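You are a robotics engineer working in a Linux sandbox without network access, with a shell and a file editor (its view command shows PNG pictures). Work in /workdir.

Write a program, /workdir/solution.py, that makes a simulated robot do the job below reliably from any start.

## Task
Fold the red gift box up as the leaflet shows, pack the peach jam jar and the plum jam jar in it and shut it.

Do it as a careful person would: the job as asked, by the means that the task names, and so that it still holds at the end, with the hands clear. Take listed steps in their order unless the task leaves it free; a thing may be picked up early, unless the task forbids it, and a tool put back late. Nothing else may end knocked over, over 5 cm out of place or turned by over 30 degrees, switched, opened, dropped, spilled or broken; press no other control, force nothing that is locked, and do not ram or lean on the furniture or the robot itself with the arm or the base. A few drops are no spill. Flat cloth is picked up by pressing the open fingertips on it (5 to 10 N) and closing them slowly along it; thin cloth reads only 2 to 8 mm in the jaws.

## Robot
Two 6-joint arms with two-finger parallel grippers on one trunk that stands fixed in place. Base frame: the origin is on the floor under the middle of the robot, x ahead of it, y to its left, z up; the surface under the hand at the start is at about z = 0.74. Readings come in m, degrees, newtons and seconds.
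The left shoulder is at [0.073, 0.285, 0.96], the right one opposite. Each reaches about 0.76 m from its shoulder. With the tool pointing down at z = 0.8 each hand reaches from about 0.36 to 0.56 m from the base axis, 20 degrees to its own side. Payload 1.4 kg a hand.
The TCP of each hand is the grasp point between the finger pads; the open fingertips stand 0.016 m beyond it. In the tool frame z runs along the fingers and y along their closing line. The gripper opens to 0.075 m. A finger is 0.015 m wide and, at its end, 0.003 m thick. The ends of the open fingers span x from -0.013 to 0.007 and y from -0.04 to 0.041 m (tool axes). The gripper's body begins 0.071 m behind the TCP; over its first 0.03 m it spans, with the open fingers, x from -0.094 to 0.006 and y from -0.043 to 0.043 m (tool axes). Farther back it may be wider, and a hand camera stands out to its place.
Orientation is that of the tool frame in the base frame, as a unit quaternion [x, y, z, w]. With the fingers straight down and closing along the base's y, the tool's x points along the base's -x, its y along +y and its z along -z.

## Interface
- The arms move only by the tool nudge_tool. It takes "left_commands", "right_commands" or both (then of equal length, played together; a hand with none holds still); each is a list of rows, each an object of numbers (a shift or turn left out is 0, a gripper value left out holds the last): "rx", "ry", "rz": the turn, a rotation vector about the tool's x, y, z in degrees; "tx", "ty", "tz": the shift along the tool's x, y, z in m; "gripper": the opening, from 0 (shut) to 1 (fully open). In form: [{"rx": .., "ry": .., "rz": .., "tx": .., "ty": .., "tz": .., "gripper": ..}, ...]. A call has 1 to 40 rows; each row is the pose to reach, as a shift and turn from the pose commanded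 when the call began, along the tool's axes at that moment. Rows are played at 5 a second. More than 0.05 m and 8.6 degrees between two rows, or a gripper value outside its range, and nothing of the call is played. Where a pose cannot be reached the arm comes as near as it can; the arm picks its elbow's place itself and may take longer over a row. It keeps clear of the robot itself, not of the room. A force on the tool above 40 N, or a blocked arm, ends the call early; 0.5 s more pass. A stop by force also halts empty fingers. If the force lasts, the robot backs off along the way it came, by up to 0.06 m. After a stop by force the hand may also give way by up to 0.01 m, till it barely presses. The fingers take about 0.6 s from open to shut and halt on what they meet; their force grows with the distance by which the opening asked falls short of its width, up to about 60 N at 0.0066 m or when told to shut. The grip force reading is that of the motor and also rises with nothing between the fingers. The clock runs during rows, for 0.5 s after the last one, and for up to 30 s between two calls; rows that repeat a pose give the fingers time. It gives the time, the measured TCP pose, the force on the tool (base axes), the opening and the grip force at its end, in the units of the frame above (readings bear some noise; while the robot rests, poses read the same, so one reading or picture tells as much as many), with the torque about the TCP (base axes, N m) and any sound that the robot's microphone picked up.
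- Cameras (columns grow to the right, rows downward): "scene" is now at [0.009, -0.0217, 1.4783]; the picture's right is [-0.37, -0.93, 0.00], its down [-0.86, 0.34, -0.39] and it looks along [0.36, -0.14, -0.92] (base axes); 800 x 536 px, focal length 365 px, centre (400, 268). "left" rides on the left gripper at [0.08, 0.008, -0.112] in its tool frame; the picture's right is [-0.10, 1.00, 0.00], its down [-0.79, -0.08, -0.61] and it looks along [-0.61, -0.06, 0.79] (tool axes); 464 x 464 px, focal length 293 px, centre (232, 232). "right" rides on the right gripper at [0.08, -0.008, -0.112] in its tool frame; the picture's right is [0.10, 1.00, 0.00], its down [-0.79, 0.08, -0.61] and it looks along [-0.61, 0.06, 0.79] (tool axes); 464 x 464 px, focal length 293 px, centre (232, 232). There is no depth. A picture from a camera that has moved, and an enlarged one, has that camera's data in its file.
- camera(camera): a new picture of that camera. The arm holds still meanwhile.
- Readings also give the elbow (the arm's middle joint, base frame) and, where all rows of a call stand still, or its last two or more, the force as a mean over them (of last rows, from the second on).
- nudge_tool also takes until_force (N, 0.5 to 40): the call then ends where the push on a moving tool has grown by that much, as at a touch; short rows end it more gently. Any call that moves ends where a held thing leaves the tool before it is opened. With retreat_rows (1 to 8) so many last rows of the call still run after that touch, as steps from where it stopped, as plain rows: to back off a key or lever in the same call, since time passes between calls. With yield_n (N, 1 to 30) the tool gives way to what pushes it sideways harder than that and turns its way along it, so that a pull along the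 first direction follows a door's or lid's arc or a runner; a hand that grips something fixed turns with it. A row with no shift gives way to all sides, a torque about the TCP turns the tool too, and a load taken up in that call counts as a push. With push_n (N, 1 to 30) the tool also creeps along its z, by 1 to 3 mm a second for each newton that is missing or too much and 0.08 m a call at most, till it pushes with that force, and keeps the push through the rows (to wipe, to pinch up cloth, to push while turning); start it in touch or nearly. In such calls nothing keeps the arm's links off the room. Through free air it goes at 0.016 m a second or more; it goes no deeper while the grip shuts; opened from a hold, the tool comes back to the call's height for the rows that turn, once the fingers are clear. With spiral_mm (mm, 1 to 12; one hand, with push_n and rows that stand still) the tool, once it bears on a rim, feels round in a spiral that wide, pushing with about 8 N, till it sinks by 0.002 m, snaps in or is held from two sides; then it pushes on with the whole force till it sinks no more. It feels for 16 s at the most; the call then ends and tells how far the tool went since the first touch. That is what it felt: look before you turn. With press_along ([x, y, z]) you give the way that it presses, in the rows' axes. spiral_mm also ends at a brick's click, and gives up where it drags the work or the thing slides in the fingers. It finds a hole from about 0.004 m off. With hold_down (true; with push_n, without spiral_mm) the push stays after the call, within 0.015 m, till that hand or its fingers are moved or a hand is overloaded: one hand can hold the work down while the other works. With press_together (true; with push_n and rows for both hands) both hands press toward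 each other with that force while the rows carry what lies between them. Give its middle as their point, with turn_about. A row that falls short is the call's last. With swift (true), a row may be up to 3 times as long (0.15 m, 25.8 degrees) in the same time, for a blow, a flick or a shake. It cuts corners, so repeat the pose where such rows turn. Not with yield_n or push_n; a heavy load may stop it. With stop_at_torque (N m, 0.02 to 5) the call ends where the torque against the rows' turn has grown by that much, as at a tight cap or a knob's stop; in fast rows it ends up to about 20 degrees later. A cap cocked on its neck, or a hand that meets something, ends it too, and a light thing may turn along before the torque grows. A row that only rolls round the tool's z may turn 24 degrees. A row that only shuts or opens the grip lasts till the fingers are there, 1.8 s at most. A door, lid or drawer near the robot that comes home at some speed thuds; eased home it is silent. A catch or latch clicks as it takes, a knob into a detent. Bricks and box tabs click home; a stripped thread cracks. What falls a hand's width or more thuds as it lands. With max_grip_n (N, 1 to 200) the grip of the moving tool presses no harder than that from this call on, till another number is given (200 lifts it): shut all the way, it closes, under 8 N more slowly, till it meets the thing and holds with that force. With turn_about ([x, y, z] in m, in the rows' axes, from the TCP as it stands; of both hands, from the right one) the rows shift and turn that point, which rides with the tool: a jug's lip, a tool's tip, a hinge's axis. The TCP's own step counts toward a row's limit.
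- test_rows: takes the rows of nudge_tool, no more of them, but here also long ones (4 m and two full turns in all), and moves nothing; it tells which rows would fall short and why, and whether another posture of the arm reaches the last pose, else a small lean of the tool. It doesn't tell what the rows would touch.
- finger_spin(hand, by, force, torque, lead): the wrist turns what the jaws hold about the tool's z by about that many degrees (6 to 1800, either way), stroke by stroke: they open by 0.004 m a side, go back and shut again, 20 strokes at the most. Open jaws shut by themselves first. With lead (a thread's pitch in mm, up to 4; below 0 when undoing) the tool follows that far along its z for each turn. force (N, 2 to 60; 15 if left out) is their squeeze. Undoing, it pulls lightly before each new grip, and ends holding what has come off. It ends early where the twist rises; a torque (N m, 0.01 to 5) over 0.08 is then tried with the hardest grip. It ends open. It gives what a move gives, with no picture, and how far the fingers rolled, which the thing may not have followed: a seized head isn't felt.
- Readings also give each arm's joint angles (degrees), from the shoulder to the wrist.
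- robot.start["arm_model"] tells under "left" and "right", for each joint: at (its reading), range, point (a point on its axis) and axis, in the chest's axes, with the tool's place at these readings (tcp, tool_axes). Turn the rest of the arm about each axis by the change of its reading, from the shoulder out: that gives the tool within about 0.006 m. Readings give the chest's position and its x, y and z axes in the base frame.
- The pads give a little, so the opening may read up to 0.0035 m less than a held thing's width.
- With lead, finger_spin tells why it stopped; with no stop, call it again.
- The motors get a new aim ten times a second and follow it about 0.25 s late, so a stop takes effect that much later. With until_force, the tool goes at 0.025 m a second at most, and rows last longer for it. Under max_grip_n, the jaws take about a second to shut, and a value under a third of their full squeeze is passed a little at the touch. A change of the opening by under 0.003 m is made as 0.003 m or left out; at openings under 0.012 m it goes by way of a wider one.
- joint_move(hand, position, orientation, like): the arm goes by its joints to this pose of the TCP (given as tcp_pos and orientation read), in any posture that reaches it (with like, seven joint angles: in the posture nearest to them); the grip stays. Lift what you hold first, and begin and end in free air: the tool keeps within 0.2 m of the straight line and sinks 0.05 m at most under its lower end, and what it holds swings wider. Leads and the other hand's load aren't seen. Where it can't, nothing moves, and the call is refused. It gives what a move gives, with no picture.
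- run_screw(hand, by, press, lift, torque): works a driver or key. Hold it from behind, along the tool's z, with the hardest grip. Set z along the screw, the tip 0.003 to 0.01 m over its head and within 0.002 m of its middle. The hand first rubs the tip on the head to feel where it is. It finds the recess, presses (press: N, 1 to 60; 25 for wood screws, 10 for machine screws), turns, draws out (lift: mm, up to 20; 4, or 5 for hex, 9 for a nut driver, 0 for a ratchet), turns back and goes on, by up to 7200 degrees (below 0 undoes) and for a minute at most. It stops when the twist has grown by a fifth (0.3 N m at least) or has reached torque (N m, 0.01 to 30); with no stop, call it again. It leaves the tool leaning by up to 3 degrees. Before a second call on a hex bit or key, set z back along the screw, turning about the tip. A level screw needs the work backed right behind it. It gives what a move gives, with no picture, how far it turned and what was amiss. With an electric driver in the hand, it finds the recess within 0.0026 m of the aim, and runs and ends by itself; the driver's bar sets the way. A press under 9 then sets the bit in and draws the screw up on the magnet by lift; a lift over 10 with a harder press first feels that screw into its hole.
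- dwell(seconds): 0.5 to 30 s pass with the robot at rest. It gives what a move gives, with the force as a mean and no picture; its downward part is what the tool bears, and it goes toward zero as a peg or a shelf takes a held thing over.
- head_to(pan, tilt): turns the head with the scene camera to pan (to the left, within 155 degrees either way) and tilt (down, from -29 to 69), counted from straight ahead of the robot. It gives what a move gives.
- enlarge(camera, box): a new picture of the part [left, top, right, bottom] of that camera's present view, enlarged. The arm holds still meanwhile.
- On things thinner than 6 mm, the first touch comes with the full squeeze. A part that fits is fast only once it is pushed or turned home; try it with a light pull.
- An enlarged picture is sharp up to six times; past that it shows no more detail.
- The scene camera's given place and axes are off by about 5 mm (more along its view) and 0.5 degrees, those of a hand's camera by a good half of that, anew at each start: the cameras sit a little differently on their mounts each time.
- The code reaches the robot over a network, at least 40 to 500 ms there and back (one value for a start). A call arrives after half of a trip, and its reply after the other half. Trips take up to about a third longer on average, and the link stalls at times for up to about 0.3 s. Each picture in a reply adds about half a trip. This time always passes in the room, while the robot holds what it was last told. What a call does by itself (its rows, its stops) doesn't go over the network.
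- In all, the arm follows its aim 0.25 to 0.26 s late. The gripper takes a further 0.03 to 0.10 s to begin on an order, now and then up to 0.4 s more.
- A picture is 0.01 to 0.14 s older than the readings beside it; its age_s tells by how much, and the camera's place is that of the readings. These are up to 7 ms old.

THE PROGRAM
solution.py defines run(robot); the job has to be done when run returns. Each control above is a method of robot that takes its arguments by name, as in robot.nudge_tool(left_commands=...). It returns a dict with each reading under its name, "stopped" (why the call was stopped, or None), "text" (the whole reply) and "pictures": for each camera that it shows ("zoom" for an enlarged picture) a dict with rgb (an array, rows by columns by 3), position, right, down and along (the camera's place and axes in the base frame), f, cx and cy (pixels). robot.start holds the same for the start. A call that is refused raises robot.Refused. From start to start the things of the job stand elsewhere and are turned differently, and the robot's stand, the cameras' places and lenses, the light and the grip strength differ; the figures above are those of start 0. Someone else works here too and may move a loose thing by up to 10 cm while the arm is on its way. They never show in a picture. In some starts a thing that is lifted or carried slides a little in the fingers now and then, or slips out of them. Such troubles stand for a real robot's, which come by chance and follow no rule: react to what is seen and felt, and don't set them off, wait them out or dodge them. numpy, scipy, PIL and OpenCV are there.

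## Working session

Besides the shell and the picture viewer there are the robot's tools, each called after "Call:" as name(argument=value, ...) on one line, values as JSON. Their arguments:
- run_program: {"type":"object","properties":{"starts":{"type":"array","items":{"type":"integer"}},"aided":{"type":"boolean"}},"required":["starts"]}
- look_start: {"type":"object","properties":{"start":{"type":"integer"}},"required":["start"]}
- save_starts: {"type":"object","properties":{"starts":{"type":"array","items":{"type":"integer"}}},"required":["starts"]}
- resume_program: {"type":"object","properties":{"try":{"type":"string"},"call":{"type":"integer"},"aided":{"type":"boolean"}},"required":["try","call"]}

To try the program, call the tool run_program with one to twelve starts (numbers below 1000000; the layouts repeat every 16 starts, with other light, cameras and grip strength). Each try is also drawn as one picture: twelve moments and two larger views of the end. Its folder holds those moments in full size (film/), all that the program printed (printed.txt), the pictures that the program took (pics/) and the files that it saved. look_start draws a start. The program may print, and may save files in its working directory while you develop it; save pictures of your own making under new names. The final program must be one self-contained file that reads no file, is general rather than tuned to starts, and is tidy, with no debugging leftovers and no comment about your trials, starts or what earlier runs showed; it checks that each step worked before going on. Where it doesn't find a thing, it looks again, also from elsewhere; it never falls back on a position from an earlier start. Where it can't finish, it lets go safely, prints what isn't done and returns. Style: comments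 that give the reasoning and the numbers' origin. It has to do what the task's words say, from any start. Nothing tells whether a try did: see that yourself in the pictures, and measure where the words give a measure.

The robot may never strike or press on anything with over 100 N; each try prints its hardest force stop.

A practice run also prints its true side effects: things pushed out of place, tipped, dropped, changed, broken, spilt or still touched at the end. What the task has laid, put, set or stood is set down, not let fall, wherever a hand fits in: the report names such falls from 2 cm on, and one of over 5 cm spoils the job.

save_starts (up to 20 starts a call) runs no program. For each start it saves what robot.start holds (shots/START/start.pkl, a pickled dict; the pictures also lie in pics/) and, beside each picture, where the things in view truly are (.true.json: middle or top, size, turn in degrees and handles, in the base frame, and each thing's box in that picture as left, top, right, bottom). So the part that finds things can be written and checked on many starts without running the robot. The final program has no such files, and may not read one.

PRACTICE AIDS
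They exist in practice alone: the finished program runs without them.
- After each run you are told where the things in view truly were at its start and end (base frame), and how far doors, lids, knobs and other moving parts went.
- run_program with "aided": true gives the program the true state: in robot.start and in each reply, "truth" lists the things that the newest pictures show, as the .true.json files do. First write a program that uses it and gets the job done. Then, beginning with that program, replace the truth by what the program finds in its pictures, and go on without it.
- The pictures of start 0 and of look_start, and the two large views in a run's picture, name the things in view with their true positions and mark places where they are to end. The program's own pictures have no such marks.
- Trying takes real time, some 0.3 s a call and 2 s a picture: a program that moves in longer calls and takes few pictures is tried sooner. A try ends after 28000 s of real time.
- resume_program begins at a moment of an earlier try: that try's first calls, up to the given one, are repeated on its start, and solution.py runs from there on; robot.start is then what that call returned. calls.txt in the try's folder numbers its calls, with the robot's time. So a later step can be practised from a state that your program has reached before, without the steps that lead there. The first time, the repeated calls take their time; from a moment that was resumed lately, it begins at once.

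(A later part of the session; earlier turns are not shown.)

```bash
cd /workdir; cat solution.py | sed -n 1,700p
```

```text
"""Folds the gift box from its flat blank, packs the two jars in it and shuts it.

The program keeps a model of the box, the floor's place and the angle of each crease, and measures
it in the scene camera's pictures after every step. What to do next is judged from that model
alone, so a step that has not worked, or a thing that has been moved, is simply taken up again.
Each step is rehearsed on models of the arms and the box, in one posture after another, and only
a posture that fits is played. The arms' readings are off by some degrees, so they are calibrated
first, with the hand cameras and the flat blank as their target.

The order is the leaflet's: front and back wall up, ears in, side walls up and rolled in, jars in,
wings and tuck folded, lid shut. The ears are creased before the back wall is raised, since that
wall has to be held from then on.
"""
import re
from collections import Counter
from functools import cached_property, lru_cache
from math import cos, radians, sin

import cv2
import numpy as np
from scipy.optimize import least_squares
from scipy.spatial.transform import Rotation

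# Lengths are in mm, angles in degrees and forces in N throughout.
X, Y, Z = np.eye(3)
TABLE = 740.0   # the table's top, as the task gives it
SIDE = {'left': -1, 'right': 1}
OTHER = {'left': 'right', 'right': 'left'}


    """A planned motion cannot be played."""


class Failed(Exception):
    """A step did not give the result that it should."""


class Moved(Exception):
    """A thing is no longer where the step was planned for."""


# ---------------------------------------------------------------- geometry

def sind(a):
    return sin(radians(a))


def cosd(a):
    return cos(radians(a))


def wrap(a):
    return (a + 180) % 360 - 180


def unit(v):
    return np.asarray(v, float) / np.linalg.norm(v)


def level(v):
    return unit(v * (1, 1, 0))


def cross(a, b):
    return np.array([a[1] * b[2] - a[2] * b[1], a[2] * b[0] - a[0] * b[2], a[0] * b[1] - a[1] * b[0]])


def turn(axis, deg):
    """The rotation about a unit axis; written out, since rehearsals need it very often."""
    x, y, z = axis.tolist()
    c, s = cosd(deg), sind(deg)
    k = 1 - c
    return np.array([[c + k * x * x, k * x * y - s * z, k * x * z + s * y],
                     [k * x * y + s * z, c + k * y * y, k * y * z - s * x],
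                     [k * x * z - s * y, k * y * z + s * x, c + k * z * z]])


def rotvec(R):
    return np.degrees(Rotation.from_matrix(R).as_rotvec())


def spin(w):
    """The rotation of a rotation vector."""
    size = np.linalg.norm(w)
    return turn(np.asarray(w) / size, size) if size > 1e-9 else np.eye(3)


def upright(camera):
    """Tool axes with the fingers straight down and the camera on the given side."""
    return np.c_[camera, cross(-Z, camera), -Z]


def leaning(camera, toward, lean):
    """Tool axes for a hand whose wrist leans toward a level direction."""
    return turn(cross(Z, toward), lean) @ upright(camera)


# ---------------------------------------------------------------- the box
# The blank's outline, measured in enlarged pictures. u runs along the front wall, v from the
# front wall to the lid. Each panel: name, parent, a point and the axis of its crease, outline.
# A side wall is a chain of three: outer wall, narrow top, inner wall.

CARD = 3.0   # thickness


def panel_table():
    def whole(half):
        return half + [(-u, v) for u, v in half[::-1]]

    ear = [(90, 59.5), (138, 59.5), (142, 63.5), (142, 106.5), (117.3, 120.7), (90, 122.3)]
    wing = [(82, 127.2), (91, 128.3), (100, 131.5), (108.5, 136.8), (121, 147), (131.5, 160),
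            (140.6, 173.2), (140.6, 207.2), (82, 228)]
    tuck = [(77.2, 234.3), (77.2, 275), (75.9, 282.4), (70.8, 290), (63.9, 294.8), (55.8, 296.5)]
    table = [('floor', None, (0, 56.5), -X, whole([(93.3, -56.5), (93.3, 56.5)])),
             ('front', 'floor', (0, -56.5), -X, whole([(90, -56.5), (90, -124.4)])),
             ('back', 'floor', (0, 56.5), X, whole([(90, 56.5), (90, 124.6)])),
             ('lid', 'back', (0, 124.6), X, whole([(82.3, 124.6), (82.3, 234.3)])),
             ('tuck', 'lid', (0, 234.3), X, whole(tuck))]
    for side, s in SIDE.items():
        for name, parent, u, outline in (
                ('front ear', 'front', 90, [(u, -v) for u, v in ear]),
                ('back ear', 'back', 90, ear),
                ('outer', 'floor', 93.3, [(93.3, -58.3), (161.3, -58.3), (161.3, 58.3), (93.3, 58.3)]),
                ('top', side + ' outer', 161.3, [(161.3, -54), (168.1, -53.7), (168.1, 53.7), (161.3, 54)]),
                ('inner', side + ' top', 168.1, [(168.1, -53.7), (233.6, -50.6), (233.6, 50.6), (168.1, 53.7)]),
                ('wing', 'lid', 82, wing)):
            table.append((side + ' ' + name, parent, (u * s, 0), -s * Y, [(s * a, b) for a, b in outline]))
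    return table


def sides_of(outline):
    """Outward normals and offsets of a convex outline's sides, padded to twelve."""
    a = np.array(outline, float)
    d = np.roll(a, -1, 0) - a
    n = np.c_[d[:, 1], -d[:, 0]] / np.linalg.norm(d, axis=1)[:, None]
    n *= np.sign(((a - a.mean(0)) * n).sum(1))[:, None]
    return np.resize(np.c_[n, (a * n).sum(1)], (12, 3))


PANELS = panel_table()
PANEL = {p[0]: i for i, p in enumerate(PANELS)}
PARENT = [PANEL.get(p[1]) for p in PANELS]
HINGE = np.array([(*p[2], CARD / 2) for p in PANELS])
AXIS = np.array([p[3] for p in PANELS])
OUTLINE = [np.array(p[4], float) for p in PANELS]
SIDES = np.array([sides_of(p[4]) for p in PANELS])


def rest_angle(most):
    """Where a crease comes to rest: it is elastic up to 13 degrees and keeps 58 % of the rest."""
    return np.sign(most) * 0.58 * max(abs(most) - 13, 0)


class Box:
    """The floor's place and all crease angles. Never changed; the methods give new ones.

    The floor's own angle is that by which it has tipped up about its back crease.
    """

    def __init__(self, R, t, angles=None):
        self.R, self.t = R, np.array(t, float)
        self.angles = np.zeros(len(PANELS)) if angles is None else angles
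        self.U, self.V = R[:, 0], R[:, 1]
        self.yaw = np.degrees(np.arctan2(R[1, 0], R[0, 0]))
        self._frames = None

    def __getitem__(self, name):
        return self.angles[PANEL[name]]

    def frames(self):
        """For each panel the rotation and shift from blank coordinates to the base frame."""
        if self._frames is None:
            R, t = [], []
            for axis, hinge, angle, j in zip(AXIS, HINGE, self.angles, PARENT):
                r, (R0, t0) = turn(axis, angle), (self.R, self.t) if j is None else (R[j], t[j])
                R.append(R0 @ r)
                t.append(t0 + R0 @ (hinge - r @ hinge))
            self._frames = np.array(R), np.array(t)
        return self._frames

    def flat_sides(self):
        """The side walls that are still to be rolled in. One that isn't latched falls back to 45 degrees."""
        return [side for side in SIDE if self[side + ' outer'] < 70]

    def at(self, u, v, z=0.0, on='floor'):
        """Where a point of the blank now is; z counts from the outer face of the panel that it is on."""
        R, t = self.frames()
        return R[PANEL[on]] @ (u, v, z) + t[PANEL[on]]

    def axes(self, name):
        return self.frames()[0][PANEL[name]]

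    def folded(self, changes):
        angles = self.angles.copy()
        for name, angle in changes.items():
            angles[PANEL[name]] = angle
        return Box(self.R, self.t, angles)

    def placed(self, x, y, yaw):
        return Box(turn(Z, yaw), (x, y, TABLE), self.angles)

    def turned(self, R, about):
        return Box(R @ self.R, about + R @ (self.t - about), self.angles)

    def apart(self, other):
        """How far the floor's corners lie from those of another box, at the most."""
        return np.linalg.norm(self.t - other.t) + 110 * radians(abs(wrap(self.yaw - other.yaw)))

    def corners(self):
        R, t = self.frames()
        return np.vstack([o @ R[i][:, :2].T + t[i] for i, o in enumerate(OUTLINE)])

    def distance(self, points):
        """Distance of each point from the nearest panel."""
        R, t = self.frames()
        local = (points - t[:, None]) @ R
        beside = (local[..., :2] @ SIDES[..., :2].transpose(0, 2, 1) - SIDES[:, None, :, 2]).max(2)
        above = np.abs(local[..., 2] - CARD / 2) - CARD / 2
        return np.hypot(np.maximum(beside, 0), np.maximum(above, 0)).min(0)


# ---------------------------------------------------------------- the arms
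# Link lengths and joint ranges are those of robot.start["arm_model"]. Poses here are those of
# the fingertips, TIP beyond the TCP.

TIP = 16.0
FLANGE = np.array([[0, 0, 1.0], [0, 1, 0], [-1, 0, 0]])
WRIST_TO_TIP = np.array([44, 0, 166.4 + TIP])
LOWEST = np.array([-148, -88, 2, -88, 2, -118.0])
HIGHEST = np.array([173, 118, 175, 88, 178, 118.0])
# The joints are soft. These three are properties of the arm, measured by the force readings and the hand cameras.
MASS = np.array([1.2, 0.9, 0.4, 0.35, 0.7])          # kg, from the upper arm to the hand
STIFFNESS = np.radians([80, 80, 80, 10, 10, 10.0])   # N m per degree of lag behind the command
FLEX = np.array([0.05, 0.05, 0.07, 0.55, 0.9, 0])    # degrees per N m that the readings miss


def chain(hand, q):
    """Fingertip, tool axes, and a point and the axis of each joint."""
    s = SIDE[hand]
    p, R, points, axes = np.array([60, -300 * s, 960.0]), np.eye(3), [], []
    links = ((s * Z, 0, (20, 0, 0)), (Y, 0, (0, 0, 264)), (Y, -90, (245, 0, 60)), (Y, 0, (73.9, 0, 0)),
             (-s * Z, -90, (0, 0, 0)), (s * X, 0, (0, 0, 0)))
    for angle, (axis, zero, link) in zip(q, links):
        points.append(p)
        axes.append(R @ axis)
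        R = R @ turn(axis, angle + zero)
        p = p + R @ link
    R = R @ FLANGE
    return p + R @ WRIST_TO_TIP, R, np.array(points), np.array(axes)


def joints(hand, p, R):
    """Joint angles for a fingertip pose, elbow up."""
    s = SIDE[hand]
    wrist = p - R @ WRIST_TO_TIP - (60, -300 * s, 960)
    heading = np.arctan2(wrist[1], wrist[0])
    M = turn(Z, -np.degrees(heading)) @ R @ FLANGE.T
    yaw, pitch = np.arcsin(np.clip(M[1, 0], -1, 1)), np.arctan2(-M[2, 0], M[0, 0])
    roll = np.arctan2(-M[1, 2], M[1, 1])
    out, up = np.hypot(*wrist[:2]) - 20 - 73.9 * np.cos(pitch), wrist[2] + 73.9 * np.sin(pitch)
    a, b, d = 264, np.hypot(245, 60), np.hypot(out, up)
    if not 40 < d < a + b - 2:
        raise Unfit('out of reach')
    shoulder = np.pi / 2 - np.arctan2(up, out) - np.arccos((a * a + d * d - b * b) / (2 * a * d))
    elbow = np.pi - np.arccos((a * a + b * b - d * d) / (2 * a * b)) + np.arctan2(60, 245)
    return np.degrees([s * heading, shoulder, elbow, pitch - shoulder - elbow + np.pi / 2,
                       np.pi / 2 - s * yaw, s * roll])


def weight_torque(R, points, axes):
    """N m that the weight of the links beyond it puts on each joint."""
    P = points
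    middles = np.array([(P[1] + P[2]) / 2, (P[2] + P[3]) / 2, (P[3] + P[4]) / 2, P[4], P[4] + R[:, 2] * 60])
    first = (0, 0, 1, 2, 3, 4)
    return np.array([cross(MASS[k:] @ (middles[k:] - P[j]), -9.81 * Z) @ axes[j]
                     for j, k in enumerate(first)]) / 1000


# The hand as balls (x, y, z, radius in the fingertip frame), from its pictures: a finger is a
# blade that widens at 42 degrees away from the camera; then come the rail, motor and camera.
FINGER = np.array([(x, r, -d, r) for d, r, xs in (
    (2, 1.6, (4, -5)), (12, 2.2, (3, -5, -13)), (24, 3, (2, -10, -23)), (38, 4.5, (1, -16, -33)),
    (52, 7, (-1, -22, -43)), (64, 9.5, (-4, -28, -52))) for x in xs])
BODY = np.array([(x, y, -84, 14) for x in (-8, -32, -56, -80) for y in (-31, -10, 10, 31)]
                + [(-44, 0, -115, 34), (-44, 0, -145, 38), (10, 0, -130, 12), (32, 0, -132, 12),
                   (54, 0, -132, 12), (88, 0, -133, 24)])
HAND_RADII = np.r_[FINGER[:, 3].repeat(2), BODY[:, 3]]
ARM_RADII = np.array([44, 38, 50, 48, 45, 45, 55, 65, 55, 45, 45, 45, 45.0])
# How many of the balls, from the first on, may touch things: none, fingers, palm too, whole hand.
NOTHING, BLADES = 0, 2 * len(FINGER)
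PALM, HAND = BLADES + 16, BLADES + len(BODY)


@lru_cache(64)
def shape(hand, *angles_and_opening):
    """Middles and radii of the balls that fill an arm."""
    *q, opening = angles_and_opening
    p, R, P, A = chain(hand, q)
    one = FINGER + (0, opening / 2, 0, 0)
    tool = np.vstack([np.stack([one, one * (1, -1, 1, 1)], 1).reshape(-1, 4), BODY])
    f = np.linspace(0, 1, 6)[:, None]
    middles = np.vstack([p + tool[:, :3] @ R.T, P[4], P[4] + cross(P[4] - P[3], A[3]) * 0.96,
                         P[3] + (P[2] - P[3]) * f, P[2] + (P[1] - P[2]) * f[1:]])
    return middles, np.r_[HAND_RADII, ARM_RADII]


def between(one, other):
    """The narrowest gap between two sets of balls."""
    (a, ra), (b, rb) = one, other
    return (np.linalg.norm(a[:, None] - b, axis=2) - ra[:, None] - rb).min()


class Pose:
    """Fingertip place, tool axes, opening, the force to exert, and the box as it should then be.

    The force acts at the fingertips, or away from them by lever.
    """

    def __init__(self, p, R, opening=0.0, force=(0, 0, 0), box=None, lever=0.0):
        self.p, self.R, self.opening = np.array(p, float), R, opening
        self.force, self.box, self.lever = np.array(force, float), box, lever

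    def but(self, shift=0.0, opening=None, force=None, box=None, lever=None):
        return Pose(self.p + shift, self.R, self.opening if opening is None else opening,
                    self.force if force is None else force, box, self.lever if lever is None else lever)

    def back(self, by, opening=None):
        return self.but(-self.R[:, 2] * by, opening, (0, 0, 0))

    def towards(self, other, f):
        return Pose(self.p + (other.p - self.p) * f, self.R @ spin(rotvec(self.R.T @ other.R) * f),
                    self.opening + (other.opening - self.opening) * f,
                    self.force + (other.force - self.force) * f, other.box if f > 0.5 else self.box,
                    other.lever)


def given_frame(picture):
    """A camera's axes and place, as the robot reads them."""
    axes = np.c_[picture['right'], picture['down'], picture['along']]
    return Rotation.from_matrix(axes).as_matrix(), np.array(picture['position']) * 1000


# What an arm's readings may be off by, as mean and spread: the six joints' zeros, the shoulder's
# shift and tilt, and the shift and turn of the hand camera on its mount. The spreads add up to the
# 2 to 6 degrees at the fingertips and the 3 mm and 0.3 degrees at the camera that the maker states.
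ERROR_MEAN = np.r_[np.zeros(10), -0.8, np.zeros(6)]
ERROR_SPREAD = np.r_[[2.0] * 6, 15, 8, 5, 0.4, 0.6, [2.8] * 3, [0.3] * 3]
UNLOADED = Pose(np.zeros(3), np.eye(3))


class Arm:
    """Turns wanted true poses into commands, and readings into true poses."""

    def __init__(self, name, start):
        self.name, self.shots, self.holding = name, [], None
< truncated lines 357-398 >
..."
        return self.aim.p - self.p

    def settle(self, command=None):
        """Takes note of a command that was not given in rows; after a stop it is the measured pose."""
        self.command = self.q if command is None else command
        self.aim = Pose(*self.place(self.true(self.command)), self.aim.opening)

    def reading(self, picture):
        """The joint readings at which a picture of the hand camera was taken."""
        axes, eye = given_frame(picture)
        R = axes @ self.mount[0].T
        return joints(self.name, eye - R @ self.mount[1], R)

    def camera(self, q):
        p, R = self.place(self.true(q))
        return R @ self.mount[0] @ spin(self.errors[14:]), p + R @ (self.mount[1] + self.errors[11:14])

    def calibrate(self):
        """Finds the errors with which the hand camera would have seen the blank where it truly lay.

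        A shot holds the readings, the blank as seen from the camera, the true blank, and weights.
        """

        def misfit(errors):
            self.adopt(errors)
            parts = [(errors - ERROR_MEAN) / ERROR_SPREAD]
            for q, seen, true, weights in self.shots:
                R, eye = self.camera(q)
                off = weights @ np.r_[eye + R @ seen.t - true.t, rotvec(R @ seen.R @ true.R.T)]
                size = off @ off / 15 + 1e-9   # a shot that fits badly counts for less
                parts.append(off * np.sqrt(np.log1p(size) / size))
            return np.concatenate(parts)

        self.adopt(least_squares(misfit, self.errors, x_scale=ERROR_SPREAD, max_nfev=10, ftol=1e-3).x)
        self.settle(self.command)

    def solve(self, pose):
        """True and commanded joint angles, and the lag by which the soft joints exert the force."""
        q = self.angles(pose)
        extra, load = self.deflection(q, pose)
        return q, q - extra + load / STIFFNESS, load / STIFFNESS

    def rows(self, poses, step, deg):
        """The poses and their solutions, with more in between so that no row is over step and deg long."""
        out, before, (p0, R0) = [], self.aim, chain(self.name, self.command)[:2]
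        for pose in poses:
            end = self.solve(pose)
            p1, R1 = chain(self.name, end[1])[:2]
            count = int(max(np.linalg.norm(p1 - p0) / step, np.linalg.norm(rotvec(R0.T @ R1)) / deg)) + 1
            for i in range(1, count):
                inner = before.towards(pose, i / count)
                out.append((inner, *self.solve(inner)))
            out.append((pose, *end))
            before, p0, R0 = pose, p1, R1
        return out

    def encode(self, rows):
        """The rows as nudge_tool takes them: from the last command, in its tool axes, for the TCP."""
        p0, R0 = chain(self.name, self.command)[:2]
        out = []
        for pose, _, command, _ in rows:
            p, R = chain(self.name, command)[:2]
            shift = R0.T @ (p - R[:, 2] * TIP - p0 + R0[:, 2] * TIP) / 1000
            values = (*shift, *rotvec(R0.T @ R), np.clip(pose.opening / 75, 0, 1))
            out.append(dict(zip(('tx', 'ty', 'tz', 'rx', 'ry', 'rz', 'gripper'), map(float, values))))
        return out

    def swing(self, poses):
        """Way points that join the poses by turning the joints evenly."""
        out, q0, w0 = [], self.angles(self.aim), self.aim.opening
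        for pose in poses:
            q1, w1 = self.angles(pose), pose.opening
            count = int((np.abs(q1 - q0) / (5, 5, 5, 6, 6, 7)).max()) + 1
            out += [Pose(*self.place(q0 + (q1 - q0) * i / count), w0 if 2 * i < count else w1)
                    for i in range(1, count + 1)]
            q0, w0 = q1, w1
        return out


# At rest the hands are out of the scene camera's way, and each has the whole middle to itself.
PARK = {name: Pose((292, -478 * s, 955), turn(Z, -20 * s) @ leaning(-X, -X, 8)) for name, s in SIDE.items()}
JAR_RADIUS, JAR_HEIGHT = 27.0, 42.0   # measured in pictures and by the jaws


class Bot:
    """Both arms and what is known of the table. Every step is rehearsed before it is played."""

    def __init__(self, robot):
        self.robot, self.reply = robot, robot.start
        self.arms = {name: Arm(name, robot.start) for name in SIDE}
        self.box, self.overview = None, None
        self.jars = {}          # the places of those that stand on the table
        self.packed = {}        # the u of those in the box
        self.room = None        # the x of the leaflet's foot
        self.margin = 0         # added to every clearance
        self.rehearsing = None  # or 'quick', which leaves out the ways through the air, or 'full'
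        self.clicks = 0         # heard so far; each tab clicks once
        self.unfit = 0          # how many plans in a row have not fitted
        self.tries, self.failures = Counter(), Counter()

    def first(self, step, options):
        """Plays step(*option) with the first option that passes a quick and a full rehearsal.

        Options that have failed when they were played come last.
        """
        why = 'no posture fits'
        for i in sorted(range(len(options)), key=lambda i: self.failures[step.__qualname__, i]):
            saved = [dict(vars(arm)) for arm in self.arms.values()], self.box, self.jars, self.rehearsing
            try:
                if self.rehearsing:
                    return step(*options[i])
                for self.rehearsing in ('quick', 'full'):
                    step(*options[i])
                    self.restore(*saved)
            except Exception as error:
                self.restore(*saved)
                if not isinstance(error, Unfit):
                    raise
                why = str(error)
                continue
            try:
                return step(*options[i])
            except (Failed, Unfit):
                self.failures[step.__qualname__, i] += 1
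                raise
        raise Unfit(why)

    def restore(self, arms, *knowledge):
        for arm, state in zip(self.arms.values(), arms):
            vars(arm).update(state)
        self.box, self.jars, self.rehearsing = knowledge

    def check(self, state, moving, box, touch):
        """Raises Unfit if the arms in this state would meet anything.

        What has passed its rehearsal is checked more loosely when it is played, so that the few
        millimetres by which the two differ cannot break off a step half way.
        """
        slack = 0 if self.rehearsing else 1
        true = {n: self.arms[n].balls(q, pose.opening) for n, (pose, q, _, _) in state.items()}
        told = {n: shape(n, *command, pose.opening) for n, (pose, _, command, _) in state.items()}
        for n in moving:
            _, _, command, lag = state[n]
            if min((command - LOWEST).min(), (HIGHEST - command).min()) < 4 - 4 * slack:
                raise Unfit('joint limit')
            # The robot keeps commanded poses off its base plate and the hand off the upper arm.
            c, r = told[n][0], told[n][1] + 12 * (np.arange(len(told[n][1])) == HAND - 1)   # the camera has corners
            for x, z, share in ((158, 888, 0.85), (132, 915, 1)):
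                gap = np.hypot(np.maximum(c[:-9, 0] - x, 0), np.maximum(c[:-9, 2] - z, 0)) - share * r[:-9]
                if gap.min() < -8 * slack:
                    raise Unfit('own body')
            if not self.rehearsing:
                continue
            if between((c[:HAND], HAND_RADII), (c[-5:], r[-5:])) < 15:
                raise Unfit('own shoulder')
            # An arm counts as blocked where a joint lags by 12 degrees or the hand by 20.
            if np.abs(lag).max() > 11.4 or np.hypot(lag[1:4].sum(), lag[4]) > 18.3:
                raise Unfit('load')
            c, r = true[n][0][touch:], true[n][1][touch:] + self.margin
            if (c[:, 2] - r).min() < TABLE + 2:
                raise Unfit('table')
            if (c[:, 0] + r - 0.2 * (c[:, 2] - TABLE)).max() > self.room:   # it leans back
                raise Unfit('leaflet')
            if (box.distance(c) - r).min() < (0.5 if touch else 3):
                raise Unfit('box')
            for jar in self.jars.values():
                beside = np.hypot(*(c - jar)[:, :2].T) - JAR_RADIUS
                if (np.hypot(np.maximum(beside, 0), np.maximum(c[:, 2] - jar[2] - JAR_HEIGHT, 0)) - r).min() < 5:
                    raise Unfit('jar')
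        if min(between(*true.values()), between(*told.values())) < 8 - 16 * slack:
            raise Unfit('other arm')

    def check_way(self, n, rows):
        """Raises Unfit if a free hand would graze the card between its rows.

        On its way it keeps 10 mm clear; only near its first and last pose may it be closer.
        """
        arm = self.arms[n]
        rows = [(arm.aim, arm.angles(arm.aim)), *rows]
        way = np.array([arm.balls(q, pose.opening)[0][:HAND] for pose, q, *_ in rows])
        c = np.concatenate([way[1:] + (way[:-1] - way[1:]) * f for f in (0, 1 / 3, 2 / 3)])
        ends = np.minimum(*(np.linalg.norm(c - way[i], axis=2) for i in (0, -1)))
        gap = self.box.distance(c.reshape(-1, 3)).reshape(ends.shape) - HAND_RADII
        if (gap < np.minimum(ends / 6 - 2, 10)).any():
            raise Unfit('box')

    def move(self, paths, step=20, deg=6, touch=BLADES, **options):
        """Plays a list of poses for each hand named in paths, in step with each other.

        A row lasts 0.2 s, so step and deg set the speed, and a repeated pose is a pause.
        """
        if self.rehearsing:
            step, deg = (40, 15) if touch else (25, 12)
        rows = {n: self.arms[n].rows(poses, step, deg) for n, poses in paths.items()}
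        count = max(len(r) for r in rows.values())
        rows = {n: r + r[-1:] * (count - len(r)) for n, r in rows.items()}
        state = {n: (a.aim, a.angles(a.aim), a.command, 0) for n, a in self.arms.items()}
        box = self.box
        for i in range(count):
            for n in rows:
                state[n] = rows[n][i]
                box = state[n][0].box or box
            self.check(state, rows, box, touch)
        for n in rows if self.rehearsing and not touch else ():
            self.check_way(n, rows[n])
        for i in range(0, count, 40):   # the most rows of a call
            part = {n: r[i:i + 40] for n, r in rows.items()}
            orders = {} if self.rehearsing else {n + '_commands': self.arms[n].encode(r) for n, r in part.items()}
            for n, r in part.items():
                arm = self.arms[n]
                arm.aim, arm.command = r[-1][0].but(), r[-1][2]
                arm.p, arm.R, arm.width = arm.aim.p, arm.aim.R, max(arm.aim.opening, CARD)
            if not orders:
                continue
            self.note(self.robot.nudge_tool(**orders, **options))
            stopped, text = self.reply['stopped'], self.reply['text']
            if stopped or 'out of reach' in text:
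                for n in SIDE if stopped else part:
                    self.arms[n].settle()
                # Card that was merely between the fingers may leave them; the move then goes on.
                lost = re.search(r'row (\d+) \((\w+) hand\): the held thing left', text)
                if not lost or self.arms[lost[2]].holding:
                    raise Failed(stopped or 'the arm fell short')
                rest = {n: [row[0] for row in rows.get(n, [])[i + int(lost[1]):]] or [state[n][0]] for n in SIDE}
                self.move(rest, step, deg, touch, **options)
                break
        self.box = box

    def note(self, reply):
        self.reply = reply
        self.clicks += ''.join(re.findall('heard:.*', reply['text'])).count('click')
        for arm in self.arms.values():
            arm.read(reply)

    def go(self, n, poses, **options):
        self.move({n: poses}, **options)

    def travel(self, n, goal):
        """Takes a free hand through the air, over whatever is in the way."""
        arm, out = self.arms[n], -Y * SIDE[n]
        if self.rehearsing == 'quick':
            arm.aim, arm.command = goal, arm.solve(goal)[1]
            return self.go(n, [goal], touch=NOTHING)
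        here = arm.aim.but(force=(0, 0, 0))

        def ways(end):
            return [[], [end.but(Z * 40)], [end.back(40)], [end.but(out * 90 + Z * 35)], [end.but(out * 120 + Z * 10)]]

        routes = [ways(here)[i] + ways(goal)[j] for i, j in sorted(np.ndindex(5, 5), key=max)]
        routes += [leave + [PARK[n]] + arrive for leave, arrive in zip(ways(here)[1:], ways(goal)[1:])]
        self.first(lambda via: self.go(n, arm.swing([*via, goal]), step=48, deg=8.3, touch=NOTHING),
                   [(via,) for via in routes])

    def parked(self, *names):
        return all(np.linalg.norm(self.arms[n].aim.p - PARK[n].p) < 40 for n in names or SIDE)

    def park(self, *names):
        for n in names or SIDE:
            if not self.parked(n):
                self.travel(n, PARK[n])

    def home(self):
        """Lets the robot itself take both hands from free air to their places of rest."""
        # The outer hand goes first, and one that the other hand has barred gets a second turn.
        waiting = sorted(SIDE, key=lambda n: self.arms[n].p[1] * SIDE[n]) * 2
        while waiting:
            n = waiting.pop(0)
            q = self.arms[n].solve(PARK[n])[1]
            p, R = chain(n, q)[:2]
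            try:
                self.note(self.robot.joint_move(hand=n, position=((p - R[:, 2] * TIP) / 1000).tolist(),
                                                orientation=Rotation.from_matrix(R).as_quat().tolist(),
                                                like=[float(a) for a in (*q[:2], 0, *q[2:])]))
            except self.robot.Refused:
                continue
            self.arms[n].settle(None if self.reply['stopped'] else q)
            if not self.reply['stopped'] and n in waiting:
                waiting.remove(n)


# ---------------------------------------------------------------- seeing the box
# The box is found by its silhouette first. Then the model's edges are drawn onto the places where
# the picture's red ends, against the wood or against the brown cut edge of the card.

WOOD = np.array([1.22, 1, 0.72])   # the table's red, green and blue under neutral light
RED = 0.25       # (R - G) / (R + G): the wood has 0.10, the card 0.38
NEAREST = 190    # the robot's plate hides the table up to this x
CELL = 4.0       # of the top view
PLAN = np.dstack([*np.mgrid[0:960:CELL, -680:680:CELL], np.full((240, 340), TABLE + CARD)])
CARRIES = np.eye(len(PANELS), dtype=bool)   # which panels each crease moves
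for _i in range(1, len(PANELS)):
    CARRIES[:, _i] |= CARRIES[:, PARENT[_i]]


def ratio(a, b):
    """The contrast of two colour channels, whatever the brightness; it fades out in the dark."""
    return (a - b) / (a + b + 12)


def beyond(uv):
    """How far points, given for each panel, lie outside its outline."""
    return (uv @ SIDES[..., :2].transpose(0, 2, 1) - SIDES[:, None, :, 2]).max(2)
```

```bash
cd /workdir; cat /tmp/e2.py; echo ------; cat /tmp/e3.py; echo -----; cat dev/vis.py
```

```text
exec(open('/workdir/dev/vis.py').read())
import glob
def pic(f):
    d=json.load(open(f[:-4]+'.json')); d['rgb']=cv2.imread(f)[...,::-1]; return d
st=pickle.load(open('/workdir/shots/2/start.pkl','rb')); arms={n:Arm(n,st) for n in SIDE}; ims=[]
for f,name,at in [('063_start212/pics/307_left','peach',(516,418)),('063_start212/pics/315_left','peach',(516,418)),('063_start212/pics/379_left','peach',(516,418)),('063_start220/pics/313_left','peach',(364,444))]:
    n=f.split('_')[-1]; p=pic('/workdir/runs/%s.png'%f); q=arms[n].reading(p); v=View(p,*given_frame(p),[shape(n,*q,75)])
    pl,sc=spot_jar(v,name,np.array([*at,TABLE]),40); v0=View(p,*given_frame(p)); pl0,sc0=spot_jar(v0,name,np.array([*at,TABLE]),40)
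    print(f[-25:],q,pl,'%.2f'%sc,pl0,'%.2f'%sc0); ims.append((v.rgb*(.5+.5*v.free[...,None])).clip(0,255).astype('u1')[...,::-1])
sheet(ims,4,380)
------
exec(open('/workdir/dev/vis.py').read())
import glob
def pic(f):
    d=json.load(open(f[:-4]+'.json')); d['rgb']=cv2.imread(f)[...,::-1]; return d
st=pickle.load(open('/workdir/shots/2/start.pkl','rb')); ims=[]
cks=sorted(int(os.path.basename(f)[:-4]) for f in glob.glob('/workdir/runs/062_start130/ck/*.pkl'))
d,A,*_=pickle.load(open('/workdir/runs/062_start130/ck/%d.pkl'%cks[3],'rb')); a=Arm('right',st); a.mount=A['right']['mount']; a.adopt(A['right']['errors']); print(a.errors,d['jars'])
for f in sorted(glob.glob('/workdir/runs/062_start130/pics/*_right.png'))[11:14]:
    p=pic(f); q=a.reading(p); v=View(p,*a.camera(q),[a.balls(a.true(q),75)]); v0=View(p,*a.camera(q))
    print(f[-14:],spot_jar(v,'plum',d['jars']['plum'],40),spot_jar(v0,'plum',d['jars']['plum'],40)); ims.append((v.rgb*(.5+.5*v.free[...,None])).clip(0,255).astype('u1')[...,::-1])
sheet(ims,3,380)
-----
import pickle,sys,os,json,time,numpy as np,cv2
np.set_printoptions(precision=1,suppress=True,linewidth=200)
exec(compile(open('/workdir/dev/core.py').read(),'/workdir/dev/core.py','exec')); exec(compile(open('/workdir/dev/sight.py').read(),'/workdir/dev/sight.py','exec'))
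def draw(v,box,scale=1,text=''):
    im=cv2.resize((v.rgb*(.6+.4*v.free[...,None])).astype('u1'),None,fx=scale,fy=scale,interpolation=cv2.INTER_CUBIC); i,P,px,n,z=v.edges(box)
    for p,d in zip(px,v.offsets(px,n,2)): cv2.circle(im,tuple(np.round(((p+.5)*scale-.5)*16).astype(int).tolist()),18,(0,255,0) if abs(d)<1.5 else (0,120,255),-1,shift=4)
    cv2.putText(im,text,(4,16),0,.5,(255,255,0),1); return im[...,::-1]
def sheet(ims,cols,w):
    ims=[cv2.resize(i,(w,int(i.shape[0]*w/i.shape[1])),interpolation=cv2.INTER_AREA) for i in ims]; h=max(i.shape[0] for i in ims)
    ims=[np.pad(i,((0,h-i.shape[0]),(0,0),(0,0))) for i in ims]; ims+=[ims[0]*0]*(-len(ims)%cols)
    cv2.imwrite('/workdir/pics/m.png',np.vstack([np.hstack(ims[k:k+cols]) for k in range(0,len(ims),cols)]))
def balls_of(r):
    arms=[Arm(n,r) for n in SIDE]; return [shape(a.name,*a.q,a.width) for a in arms]
def true_box(things):
    t=[t for t in things if t['name']=='red gift box'][0]; return Box(turn(Z,t['yaw']),(t['centre'][0]*1000,t['centre'][1]*1000,TABLE))
```

```bash
cd /workdir; sed -n 130,436p dev/sight.py
```

```text
    def offsets(self, px, n, reach):
        """How far along each direction the red ends, at the nearest such place; nan where it doesn't."""
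        k = np.arange(-reach - 2, reach + 3)
        line, aside = px[:, None] + n[:, None] * k[:, None], n[:, None, ::-1] * (2, -2)
        red = sum(self.sample(self.red, line + aside * i) for i in (-1, 0, 1)) / 3
        drop = red[:, :-2] - red[:, 2:]
        before, peak, after = drop[:, :-2], drop[:, 1:-1], drop[:, 2:]
        found = (peak >= before) & (peak > after) & (peak > 0.05) & (red[:, :-4] > RED)
        place = k[2:-2] + np.clip((before - after) / np.minimum(before - 2 * peak + after, -1e-6), -1, 1) / 2
        place = np.where(found, place + 0.25, np.inf)   # the brighter wood eats into the red
        best = np.take_along_axis(place, np.abs(place).argmin(1)[:, None], 1)[:, 0]
        return np.where(np.isfinite(best), best, np.nan)

    def plan(self, image):
        """An image of this view laid onto the table, and where that is seen at a steep angle."""
        px, z = self.project(PLAN)
        steep = np.linalg.norm(PLAN - self.eye, axis=2) < 2.6 * (self.eye[2] - TABLE)
        return self.sample(image, px), (self.sample(self.free, px) > 0.9) & (z > 40) & steep & (PLAN[..., 0] > NEAREST)

    def silhouette(self, box, corner, shape):
        """The box as it shows in a top view of this size, whose first cell lies at corner."""
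        image = np.zeros(shape, np.float32)
        corners = box.corners()
        shadow = self.eye + (corners - self.eye) * ((TABLE - self.eye[2]) / (corners[:, 2:] - self.eye[2]))
        cells = np.round((shadow - corner)[:, 1::-1] / CELL * 16).astype(np.int32)
        for part in np.split(cells, np.cumsum([len(o) for o in OUTLINE])[:-1]):
            cv2.fillConvexPoly(image, part, 1, shift=4)
        return image

    @cached_property
    def evidence(self):
        """The top view's cells: 1 where they show red, -1 where not, 0 where they are hidden."""
        red, seen = self.plan(self.red)
        return (np.clip((red - RED) / 0.08, -1, 1) * seen).astype(np.float32)

    def score(self, box):
        """How well a box explains the picture, by its edges and by its silhouette."""
        _, _, px, n, _ = self.edges(box)
        edges = np.nan_to_num(1 - np.abs(self.offsets(px, n, 4)) / 2.5, nan=-1).sum()
        return edges + 0.2 * (self.silhouette(box, PLAN[0, 0], PLAN.shape[:2]) * self.evidence).sum()

    def sweep(self, box, name, angles):
        """The box with the best of these angles at one crease; of equally good ones the nearest."""
        return max((box.folded({name: a}) for a in angles),
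                   key=lambda trial: self.score(trial) - 0.1 * abs(trial[name] - box[name]))

    def search(self, box, far, yaws):
        """The box shifted by up to far and turned so that its silhouette covers the most red."""
        best = -np.inf, box
        for yaw in yaws:
            trial = box.placed(*box.t[:2], box.yaw + yaw)
            score = cv2.filter2D(self.evidence, -1, self.silhouette(trial, box.t - 90 * CELL, (181, 181)),
                                 borderType=cv2.BORDER_CONSTANT)
            away = np.linalg.norm((PLAN - box.t)[..., :2], axis=2) / far
            score = np.where(away < 1, score - 30 * (away ** 2 + (yaw / max(yaws)) ** 2), -np.inf)
            if score.max() > best[0]:
                best = score.max(), trial.placed(*PLAN.reshape(-1, 3)[score.argmax(), :2], trial.yaw)
        return best[1]


def fit(view, prior, sigma, reaches=(12, 8, 5, 3, 2, 2)):
    """The box that suits the view's edges best, its covariance, and which of its edges were found.

    sigma is how far it may lie from the prior: shift, turn and crease angles.
    """
    box, x, stiff = prior, np.zeros(len(sigma)), np.diag(1 / np.square(sigma))
    for reach in reaches:
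        R, t = box.frames()
        axes, hinges = (R @ AXIS[..., None])[..., 0], (R @ HINGE[..., None])[..., 0] + t
        panel, p, px, n, z = view.edges(box)
        d = view.offsets(px, n, reach)
        pull = (np.c_[n * view.f, ((view.middle - px) * n).sum(1)] / z[:, None]) @ view.R.T
        bend = (np.cross(p[:, None] - hinges, pull[:, None]) * axes).sum(2) * CARRIES[:, panel].T
        J = np.c_[pull, np.radians(np.cross(p - box.t, pull)), np.radians(bend[:, 1:])]
        noise = max(0.8, reach / 3)
        weight = np.nan_to_num(1 / (noise ** 2 + d ** 2) / (1 + (d / noise / 3) ** 2)) / 4
        covariance = np.linalg.inv(stiff + J.T @ (J * weight[:, None]))
        x = x + covariance @ (J.T @ (weight * np.nan_to_num(d)) - stiff @ x)
        box = Box(spin(x[3:6]) @ prior.R, prior.t + x[:3], prior.angles + np.r_[0, x[6:]])
    return box, covariance, np.abs(d) < 1.5


def spread(shift, rise, tilt, yaw, crease):
    """The sigma for fit."""
    return np.r_[shift, shift, rise, tilt, tilt, yaw, np.full(len(PANELS) - 1, crease)]


def track(view, box, doubtful):
    """The box as a view shows it, starting from what was expected, and the share of its edges found.

    The doubtful creases may have any angle; the others are near the expected ones.
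    """
    lying = spread(8, 0.2, 0.2, 3, 3)
    far = 130   # somebody may have moved it by 100 mm
    guesses = [box]
    if 'floor' in doubtful:   # with the back wall up by less than 35 degrees the lid outweighs the floor
        guesses += [box.folded({'floor': a * (a < 35), 'back': a}) for a in range(0, 49, 6)]
    elif 'lid' in doubtful:   # where the lid and the tuck come to rest when they are let go too early
        guesses += [box.folded({'lid': a, 'tuck': k}) for a in (27, 50) for k in (0, 58)]
    box = max((fit(view, view.search(guess, far, range(-30, 31, 3)), lying)[0] for guess in guesses), key=view.score)
    if 'lid' in doubtful:   # the tuck rides on the lid, so either one can hide a wrong angle of the other
        box = max((view.sweep(box.folded({'tuck': a}), 'lid', range(-5, 96, 4)) for a in (0, 55, 90)), key=view.score)
    for name in doubtful:
        if name != 'floor':
            box = view.sweep(box, name, np.arange(-50 if 'ear' in name else -5, 106, 2.5))
    box, _, found = fit(view, box, lying, (8, 5, 3, 2, 2))
    return box.placed(*box.t[:2], box.yaw), found.sum() / (len(found) + 10)


def spot_jar(view, name, around, far):
    """Where a jar stands, within far of a place, and how plainly it shows, from 0 to 1.

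    Each lid has a round label, 41 mm wide, orange or purple, inside a gold rim. The jar's side has
    much the same colour, but only on the near side of the lid.
    """
    cell = 1 + far // 150
    k = np.arange(-far - 50, far + 51, cell)
    grid = np.dstack([*np.meshgrid(k, k, indexing='ij'), np.full((len(k), len(k)), JAR_HEIGHT)]) + around
    px, z = view.project(grid)
    r, g, b = view.sample(view.rgb, px).transpose(2, 0, 1)
    red, yellow = ratio(r, g), ratio(g, b)
    if name == 'peach':
        label = np.minimum((red - 0.13) / 0.08, (yellow - 0.16) / 0.12)
    else:
        label = np.minimum(red / 0.1, -yellow / 0.12)
    label = np.float32(np.clip(label, 0, 1) * (view.sample(view.free, px) > 0.9) * (z > 40))
    offset = np.mgrid[-(48 // cell):48 // cell + 1, -(48 // cell):48 // cell + 1] * cell
    radius, best = np.hypot(*offset), around
    for _ in range(2):
        behind = np.tensordot(level(best - view.eye)[:2], offset, 1) > radius / 2
        disc, rim = radius < 20.5, (radius > 21.5) & (radius < np.where(behind, 44, 26))
        score = cv2.filter2D(label, -1, disc / disc.sum() - rim / rim.sum(), borderType=cv2.BORDER_CONSTANT)
        best = grid.reshape(-1, 3)[score.argmax()] - Z * JAR_HEIGHT
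    return best, score.max()


def leaflet_x(view):
    """The least x of the leaflet. Wood, card and jars are warm in colour; the leaflet is not."""
    warm, seen = view.plan(ratio(view.rgb[..., 0], view.rgb[..., 2]))
    x, y = PLAN[..., 0], np.abs(PLAN[..., 1])
    wood = np.median(warm[seen & (np.abs(x - 420) < 120) & (y < 480) & (view.evidence < 0)])
    pale = cv2.morphologyEx(np.uint8(seen & (warm < 0.62 * wood)), cv2.MORPH_OPEN, np.ones((3, 22)))
    return x[(pale > 0) & (x > 450) & (y < 380)].min(initial=800)


# ---------------------------------------------------------------- looking

def masks(b):
    return [arm.balls(arm.true(arm.q, arm.aim), arm.width) for arm in b.arms.values()]


def scene_view(b):
    """A picture of the whole table. The head stays put, so the camera's corrected place holds on."""
    picture = b.robot.camera(camera='scene')['pictures']['scene']
    frame = (b.overview.R, b.overview.eye) if b.overview else given_frame(picture)
    b.overview = View(picture, *frame, masks(b))
    return b.overview


def close_up(b, box):
    """An enlarged picture of the box and a hand's width around it."""
    px = b.overview.project(box.corners())[0]
    size = b.overview.red.shape[::-1]
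    corners = np.clip([px.min(0) - 18, px.max(0) + 18], 0, size).astype(int)
    picture = b.robot.enlarge(camera='scene', box=corners.ravel().tolist())['pictures']['zoom']
    return View(picture, b.overview.R, b.overview.eye, masks(b))


def hand_view(b, n):
    """A picture of a hand's camera, and the joint readings that go with it."""
    picture = b.robot.camera(camera=n)['pictures'][n]
    q = b.arms[n].reading(picture)
    return View(picture, *b.arms[n].camera(q), masks(b)), q


def loose_panels(box):
    """The panels that can still move; the side walls lock the floor, the other walls and the ears."""
    return list(PANEL) if box.flat_sides() else ['lid', 'tuck', 'left wing', 'right wing']


def look(b, *doubtful):
    """Measures the box. If it fits the picture badly, every crease is doubted and it is sought anew.

    A model that is right finds 60 to 95 % of its edges; the others lie red on red.
    """
    if b.rehearsing:
        return
    results, box = [], b.box
    for _ in range(3):
        expected = box
        box, share = track(close_up(b, expected), expected, doubtful)
        results.append((share, box))
        if share >= 0.55 and box.apart(expected) < 30:
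            b.box = box
            return
        if share < 0.55:
            doubtful = loose_panels(expected)
        if share < 0.3:
            box = scene_view(b).search(expected, 600, range(-60, 61, 6))
    b.box = max(results, key=lambda result: result[0])[1]


def confirm(b):
    """Makes sure, just before the first touch, that nobody has moved the box meanwhile."""
    if not b.rehearsing:
        planned = b.box
        seen, share = track(close_up(b, planned), planned, ())
        if seen.apart(planned) > 7 and share > 0.4:
            b.box = seen
            raise Moved('the box has been moved')


def views(b):
    """Views of the table: from the head, from the hands at rest, then with each hand out of its place."""
    yield scene_view(b)
    for n in SIDE:
        yield hand_view(b, n)[0]
    for n, s in SIDE.items():
        b.first(b.travel, [(n, Pose((x, -260 * s, 1000), leaning(-X, -X, 8))) for x in (380, 330, 280)])
        pair = scene_view(b), hand_view(b, n)[0]
        b.park(n)
        yield from pair


def find_jars(b, names):
    """Looks for the jars, from one place after another, till each of them has shown plainly."""
    for view in views(b):
        spots = {name: spot_jar(view, name, np.array([400, 0, TABLE]), 560) for name in names}
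        b.jars = {**b.jars, **{name: place for name, (place, plain) in spots.items() if plain > 0.22}}
        names = [name for name in names if spots[name][1] <= 0.22]
        if not names:
            return
    raise Failed('the %s jar is not to be seen' % names[0])


def survey(b):
    """Finds the flat blank, and corrects the scene camera's place so that it lies level on the table."""
    for tilt in (60, 52, 67):
        b.robot.head_to(pan=0, tilt=tilt)
        b.overview = None
        rough = scene_view(b).search(Box(np.eye(3), (400, 0, TABLE)), 400, range(-180, 180, 6))
        seen, _, found = fit(close_up(b, rough), rough, spread(15, 8, 0.7, 4, 0.01), (20, 12, 8, 5, 3, 2, 2))
        if found.sum() > 120 and found.mean() > 0.6:
            break
    else:
        raise Failed('the blank is not to be seen')
    b.box = seen.placed(*seen.t[:2], seen.yaw)
    view, righting = b.overview, b.box.R @ seen.R.T
    view.R, view.eye = righting @ view.R, b.box.t + righting @ (view.eye - seen.t)
    b.room = leaflet_x(scene_view(b))


# Heading, pitch and lean of the right hand for the pictures by which an arm is calibrated.
POSTURES = ((0, 0, 0), (0, 35, 0), (45, 20, -25), (95, 0, 25), (100, 25, 0), (0, 20, 30),
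            (-45, 30, 20), (-90, 30, 0), (-100, 0, -25), (0, 40, -25))


def calibrate(b, postures, margin):
    """Measures each arm's errors: its camera looks at the blank, whose place is known, from all sides."""

    def worth(arm, pose):
        """How much of the blank the camera would have near by, in the part that the hand leaves free."""
        x, y, z = ((b.box.corners() - pose.p - pose.R @ arm.mount[1]) @ pose.R @ arm.mount[0]).T
        return (1 / z[(np.abs(x) < 0.75 * z) & (y > -0.75 * z) & (y < 0.25 * z)]).sum()

    def shoot(n, pose):
        arm = b.arms[n]
        b.travel(n, pose)
        if b.rehearsing:
            return
        view, q = hand_view(b, n)
        seen, covariance, found = fit(view, view.search(b.box, 70, range(-9, 10, 3)), spread(20, 15, 4, 4, 0.01),
                                      (25, 18, 12, 8, 5, 3, 2, 2))
        if found.sum() > 55 and found.mean() > 0.5:
            # The arm model itself is good to 0.3 mm and 0.07 degrees at the fingertips.
            lever = np.eye(6)
            lever[:3, 3:] = np.radians(np.cross(np.eye(3), b.box.t - pose.p)).T
            covariance = covariance[:6, :6] + lever @ np.diag([0.3 ** 2] * 3 + [0.07 ** 2] * 3) @ lever.T
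            arm.shots.append((q, Box(view.R.T @ seen.R, view.R.T @ (seen.t - view.eye)), b.box,
                              np.linalg.inv(np.linalg.cholesky(covariance))))
            arm.calibrate()
        shot(b, n, view, seen, found)

    for n, s in SIDE.items():
        arm = b.arms[n]
        before, kept = b.box, len(arm.shots)
        if kept > min(len(a.shots) for a in b.arms.values()) + 5:
            continue
        for heading, pitch, lean in postures:
            camera = turn(Z, heading * s) @ -X
            R = turn(camera, lean * s) @ leaning(camera, camera, pitch)
            poses = [Pose((x, y * s, TABLE + z), R) for x in range(240, 481, 60) for y in range(-260, 141, 80)
                     for z in (75, 130)]
            b.margin = margin
            try:
                b.first(shoot, [(n, pose) for pose in sorted(poses, key=lambda pose: -worth(arm, pose))[:40]])
            except (Unfit, Failed):
                continue
            finally:
                b.margin = 0
        b.park(n)
        look(b)
        if b.box.apart(before) > 3:
            del arm.shots[kept:]
            arm.calibrate()
            raise Moved('the blank has been moved')
```

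```bash
cd /workdir; grep -n "def take_jar" -B30 -A110 dev/steps.py
```

```text
203-    handles += [(side + ' back ear', 118 * s, 88) for side, s in SIDE.items()
204-                if box[side + ' back ear'] > 70 and not handles]
205-    b.first(stroke, [(share, *handle, n, side, pitch) for share in (1, 0.6, 0.3) for pitch in (0, 15, -15, 30)
206-                     for handle in handles for n in hands_along(box.at(*handle[1:], 0, handle[0])) for side in (1, -1)])
207-    look(b)
208-
209-
210-def shove(b):
211-    """Pushes the flat blank toward the middle of the table, both fingertips trailing at one of its edges."""
212-    box = b.box
213-    wanted = fitted(b, box.placed(WORK_X + 25, 0, box.yaw)).t - box.t
214-
215-    def push(edge, ahead, opening, n, pitch):
216-        R, way = leaning(ahead, ahead, pitch), ahead * min(wanted @ ahead, 200)
217-        start = Pose(edge - ahead * 5.5 * cosd(pitch) + Z * heel(R), R, opening, Z * -2.5)
218-        b.travel(n, start.but(Z * 25 - ahead * 10, force=(0, 0, 0)))
219-        confirm(b)
220-        b.go(n, [start.but(-ahead * 10)] * 2, step=6)
221-        end = start.but(way, force=ahead * 2 - Z * 2.5, box=box.placed(*(box.t + way)[:2], box.yaw))
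222-        b.go(n, [start.but(force=end.force), end, end.but(Z * 25 - ahead * 8, force=(0, 0, 0))], step=8)
223-        show(b, n, 'shoved')
224-        b.park(n)
225-
226-    edges = [(box.at(0, -124.4), box.V, 60), (box.at(0, 296.5), -box.V, 60)]
227-    edges += [(box.at(u * s, v), -s * box.U, 26) for u, v in ((142, 85), (77.2, 256)) for s in SIDE.values()]
228-    edges = sorted((edge for edge in edges if wanted @ edge[1] > 20), key=lambda edge: -wanted @ edge[1])
229-    b.first(push, [(*edge, n, pitch) for edge in edges for n in hands_along(edge[0]) for pitch in (8, 20, 0, 32)])
230-    look(b)
231-
232-
233:def take_jar(b, n, name, R, height):
234-    """Grips a jar, after a last look at it with the hand's camera, and returns the grip's pose."""
235-    place = b.jars[name]
236-    b.travel(n, Pose(place + Z * height, R, 75).back(60))
237-    if not b.rehearsing:
238-        place, plain = spot_jar(hand_view(b, n)[0], name, place, 40)
239-        jarlog(b, name, place, plain)
240-        if plain < 0.3 or np.linalg.norm(place - b.jars[name]) > 15:
241-            raise Moved('the %s jar has been moved' % name)
242-    b.jars = {k: p for k, p in b.jars.items() if k != name}
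243-    grip = Pose(place + Z * height, R, 0)
244-    b.go(n, [grip.back(45, 75), grip.but(opening=75)], step=12)
245-    b.go(n, [grip] * 3, max_grip_n=30)
246-    show(b, n, 'jar')
247-    if not b.rehearsing and abs(b.arms[n].width - 2 * JAR_RADIUS) > 5:
248-        raise Failed('the %s hand missed the %s jar' % (n, name))
249-    b.arms[n].holding = grip
250-    return grip
251-
252-
253-def leave_jar(b, n, down, opening, away):
254-    """Sets the jar down with a light push, so that it stands before the fingers open."""
255-    b.go(n, [down.but(Z * 8), down.but(Z * 4)] + [down.but(-Z, force=-2 * Z)] * 2, step=12)
256-    show(b, n, 'down')
257-    b.arms[n].holding = None
258-    b.go(n, [down.but(opening=opening)] * 3 + [down.but(away, opening)], step=15, max_grip_n=200)
259-
260-
261-def shift_jar(b, name, n):
262-    """Sets a jar aside, out of the circle that the blank sweeps, carrying it just clear of the flat card."""
263-    goal = np.array([max(350, b.room - 420), -450 * SIDE[n], TABLE])
264-
265-    def carry(heading, pitch):
266-        camera = turn(Z, heading) @ -X
267-        grip = take_jar(b, n, name, leaning(camera, camera, pitch), 12)
268-        down = grip.but((goal - grip.p) * (1, 1, 0))
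269-        b.go(n, [grip.but(Z * 14), down.but(Z * 14)], step=15)
270-        leave_jar(b, n, down, 75, -60 * grip.R[:, 2])
271-        b.jars = {**b.jars, name: goal}
272-        b.park(n)
273-
274-    b.first(carry, [(heading, pitch) for pitch in (0, 15, -15, 30) for heading in (0, 45, -45, 90, -90)])
275-
276-
277-# ---------------------------------------------------------------- the creases
278-
279-def raise_panel(b, name, places, width, holds, push, most, press):
280-    """Lifts a flat panel's edge and folds it over, so that it springs back to upright.
281-
282-    places are pairs of a point on the crease and a point for the other hand to press on, with one
283-    of the forces in holds. push lifts the edge; press holds the panel down at the angle most.
284-    """
285-    axis, parent = b.box.R @ AXIS[PANEL[name]], PANELS[PANEL[name]][1]
286-    postures = [(s * axis, pitch) for pitch in (0, 8, -8, 16, -16, 24) for s in (1, -1)]
287-
288-    def work(spot, anchor, n, R, opening, hold):
289-        crease = b.box.at(*spot, 0, parent)
290-        brace(b, OTHER[n], b.box.at(*anchor, 0, parent), R, opening, hold)
291-        if b.box[name] < 14:
292-            b.box = b.box.folded({name: 0})
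293-            for _ in range(3):   # an edge that has slipped off stays up a little, and then gives a better hold
294-                if b.first(lambda *posture: lift_edge(b, n, name, crease, width, *posture, push), postures):
295-                    break
296-            b.box = b.box.folded({name: 10})
297-        b.first(lambda *posture: fold_over(b, n, name, crease, width, *posture, most, press), postures)
298-        unbrace(b, OTHER[n])
299-        b.park(n, OTHER[n])
300-
301-    hands = hands_along(b.box.at(*places[0][0]) + cross(Z, axis) * width - b.box.at(*places[0][1]))
302-    b.first(work, [(*place, n, *stance, hold) for hold in holds for n in hands for place in places
303-                   for stance in stances(OTHER[n])])
304-
305-
306-def raise_back_ear(b, side):
307-    """Folded flat, to 174 degrees, an ear comes to rest at 93. Each new attempt pushes harder."""
308-    s, name = SIDE[side], side + ' back ear'
309-    push = min(6 + b.tries[raise_back_ear, side], 10)
310-    raise_panel(b, name, [((90 * s, 82), (u * s, 85)) for u in (-30, -70)], 52, (16, 13), push, 174, 7)
311-    look(b, 'left back ear', 'right back ear')
312-
313-
314-def raise_front(b):
315-    """Folded to 166 degrees, as far as its ears allow, the wall comes to rest at 89."""
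316-    near = -np.sign(b.box.U[0])
317-    raise_panel(b, 'front', [((u * near, -56.5), (w * near, 20)) for u, w in ((25, 25), (50, 0))],
318-                68, (19,), 10.5, 166, 16)
319-    # The floor has pushed the ears outward.
320-    b.box = b.box.folded({side + ' front ear': -34 for side in SIDE})
321-    look(b, 'front', 'left front ear', 'right front ear')
322-
323-
324-def begin_folding(b):
325-    """Raises the front wall, for which the blank has to lie sideways in front of the robot.
326-
327-    Where the hands can't get at the wall, the blank is pushed there, or turned by a back ear.
328-    """
329-    box = b.box
330-    if max(box[side + ' back ear'] for side in SIDE) > 70:
331-        ways = [(slide, max(360, b.room - 370), 0 if abs(box.yaw) < 90 else 180)]
332-    else:
333-        ways = [(shove,)] * (abs(sind(box.yaw)) < 0.5) + [(raise_back_ear, side) for side in SIDE]
334-    for step, *arguments in [(shove,)] * bool(box.t[0] > 495) + [(raise_front,), *ways]:
335-        try:
336-            return step(b, *arguments)
337-        except Unfit:
338-            if not b.parked():
339-                raise
340-    shove(b)
341-
342-
343-def turn_front_ear(b, side):
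```

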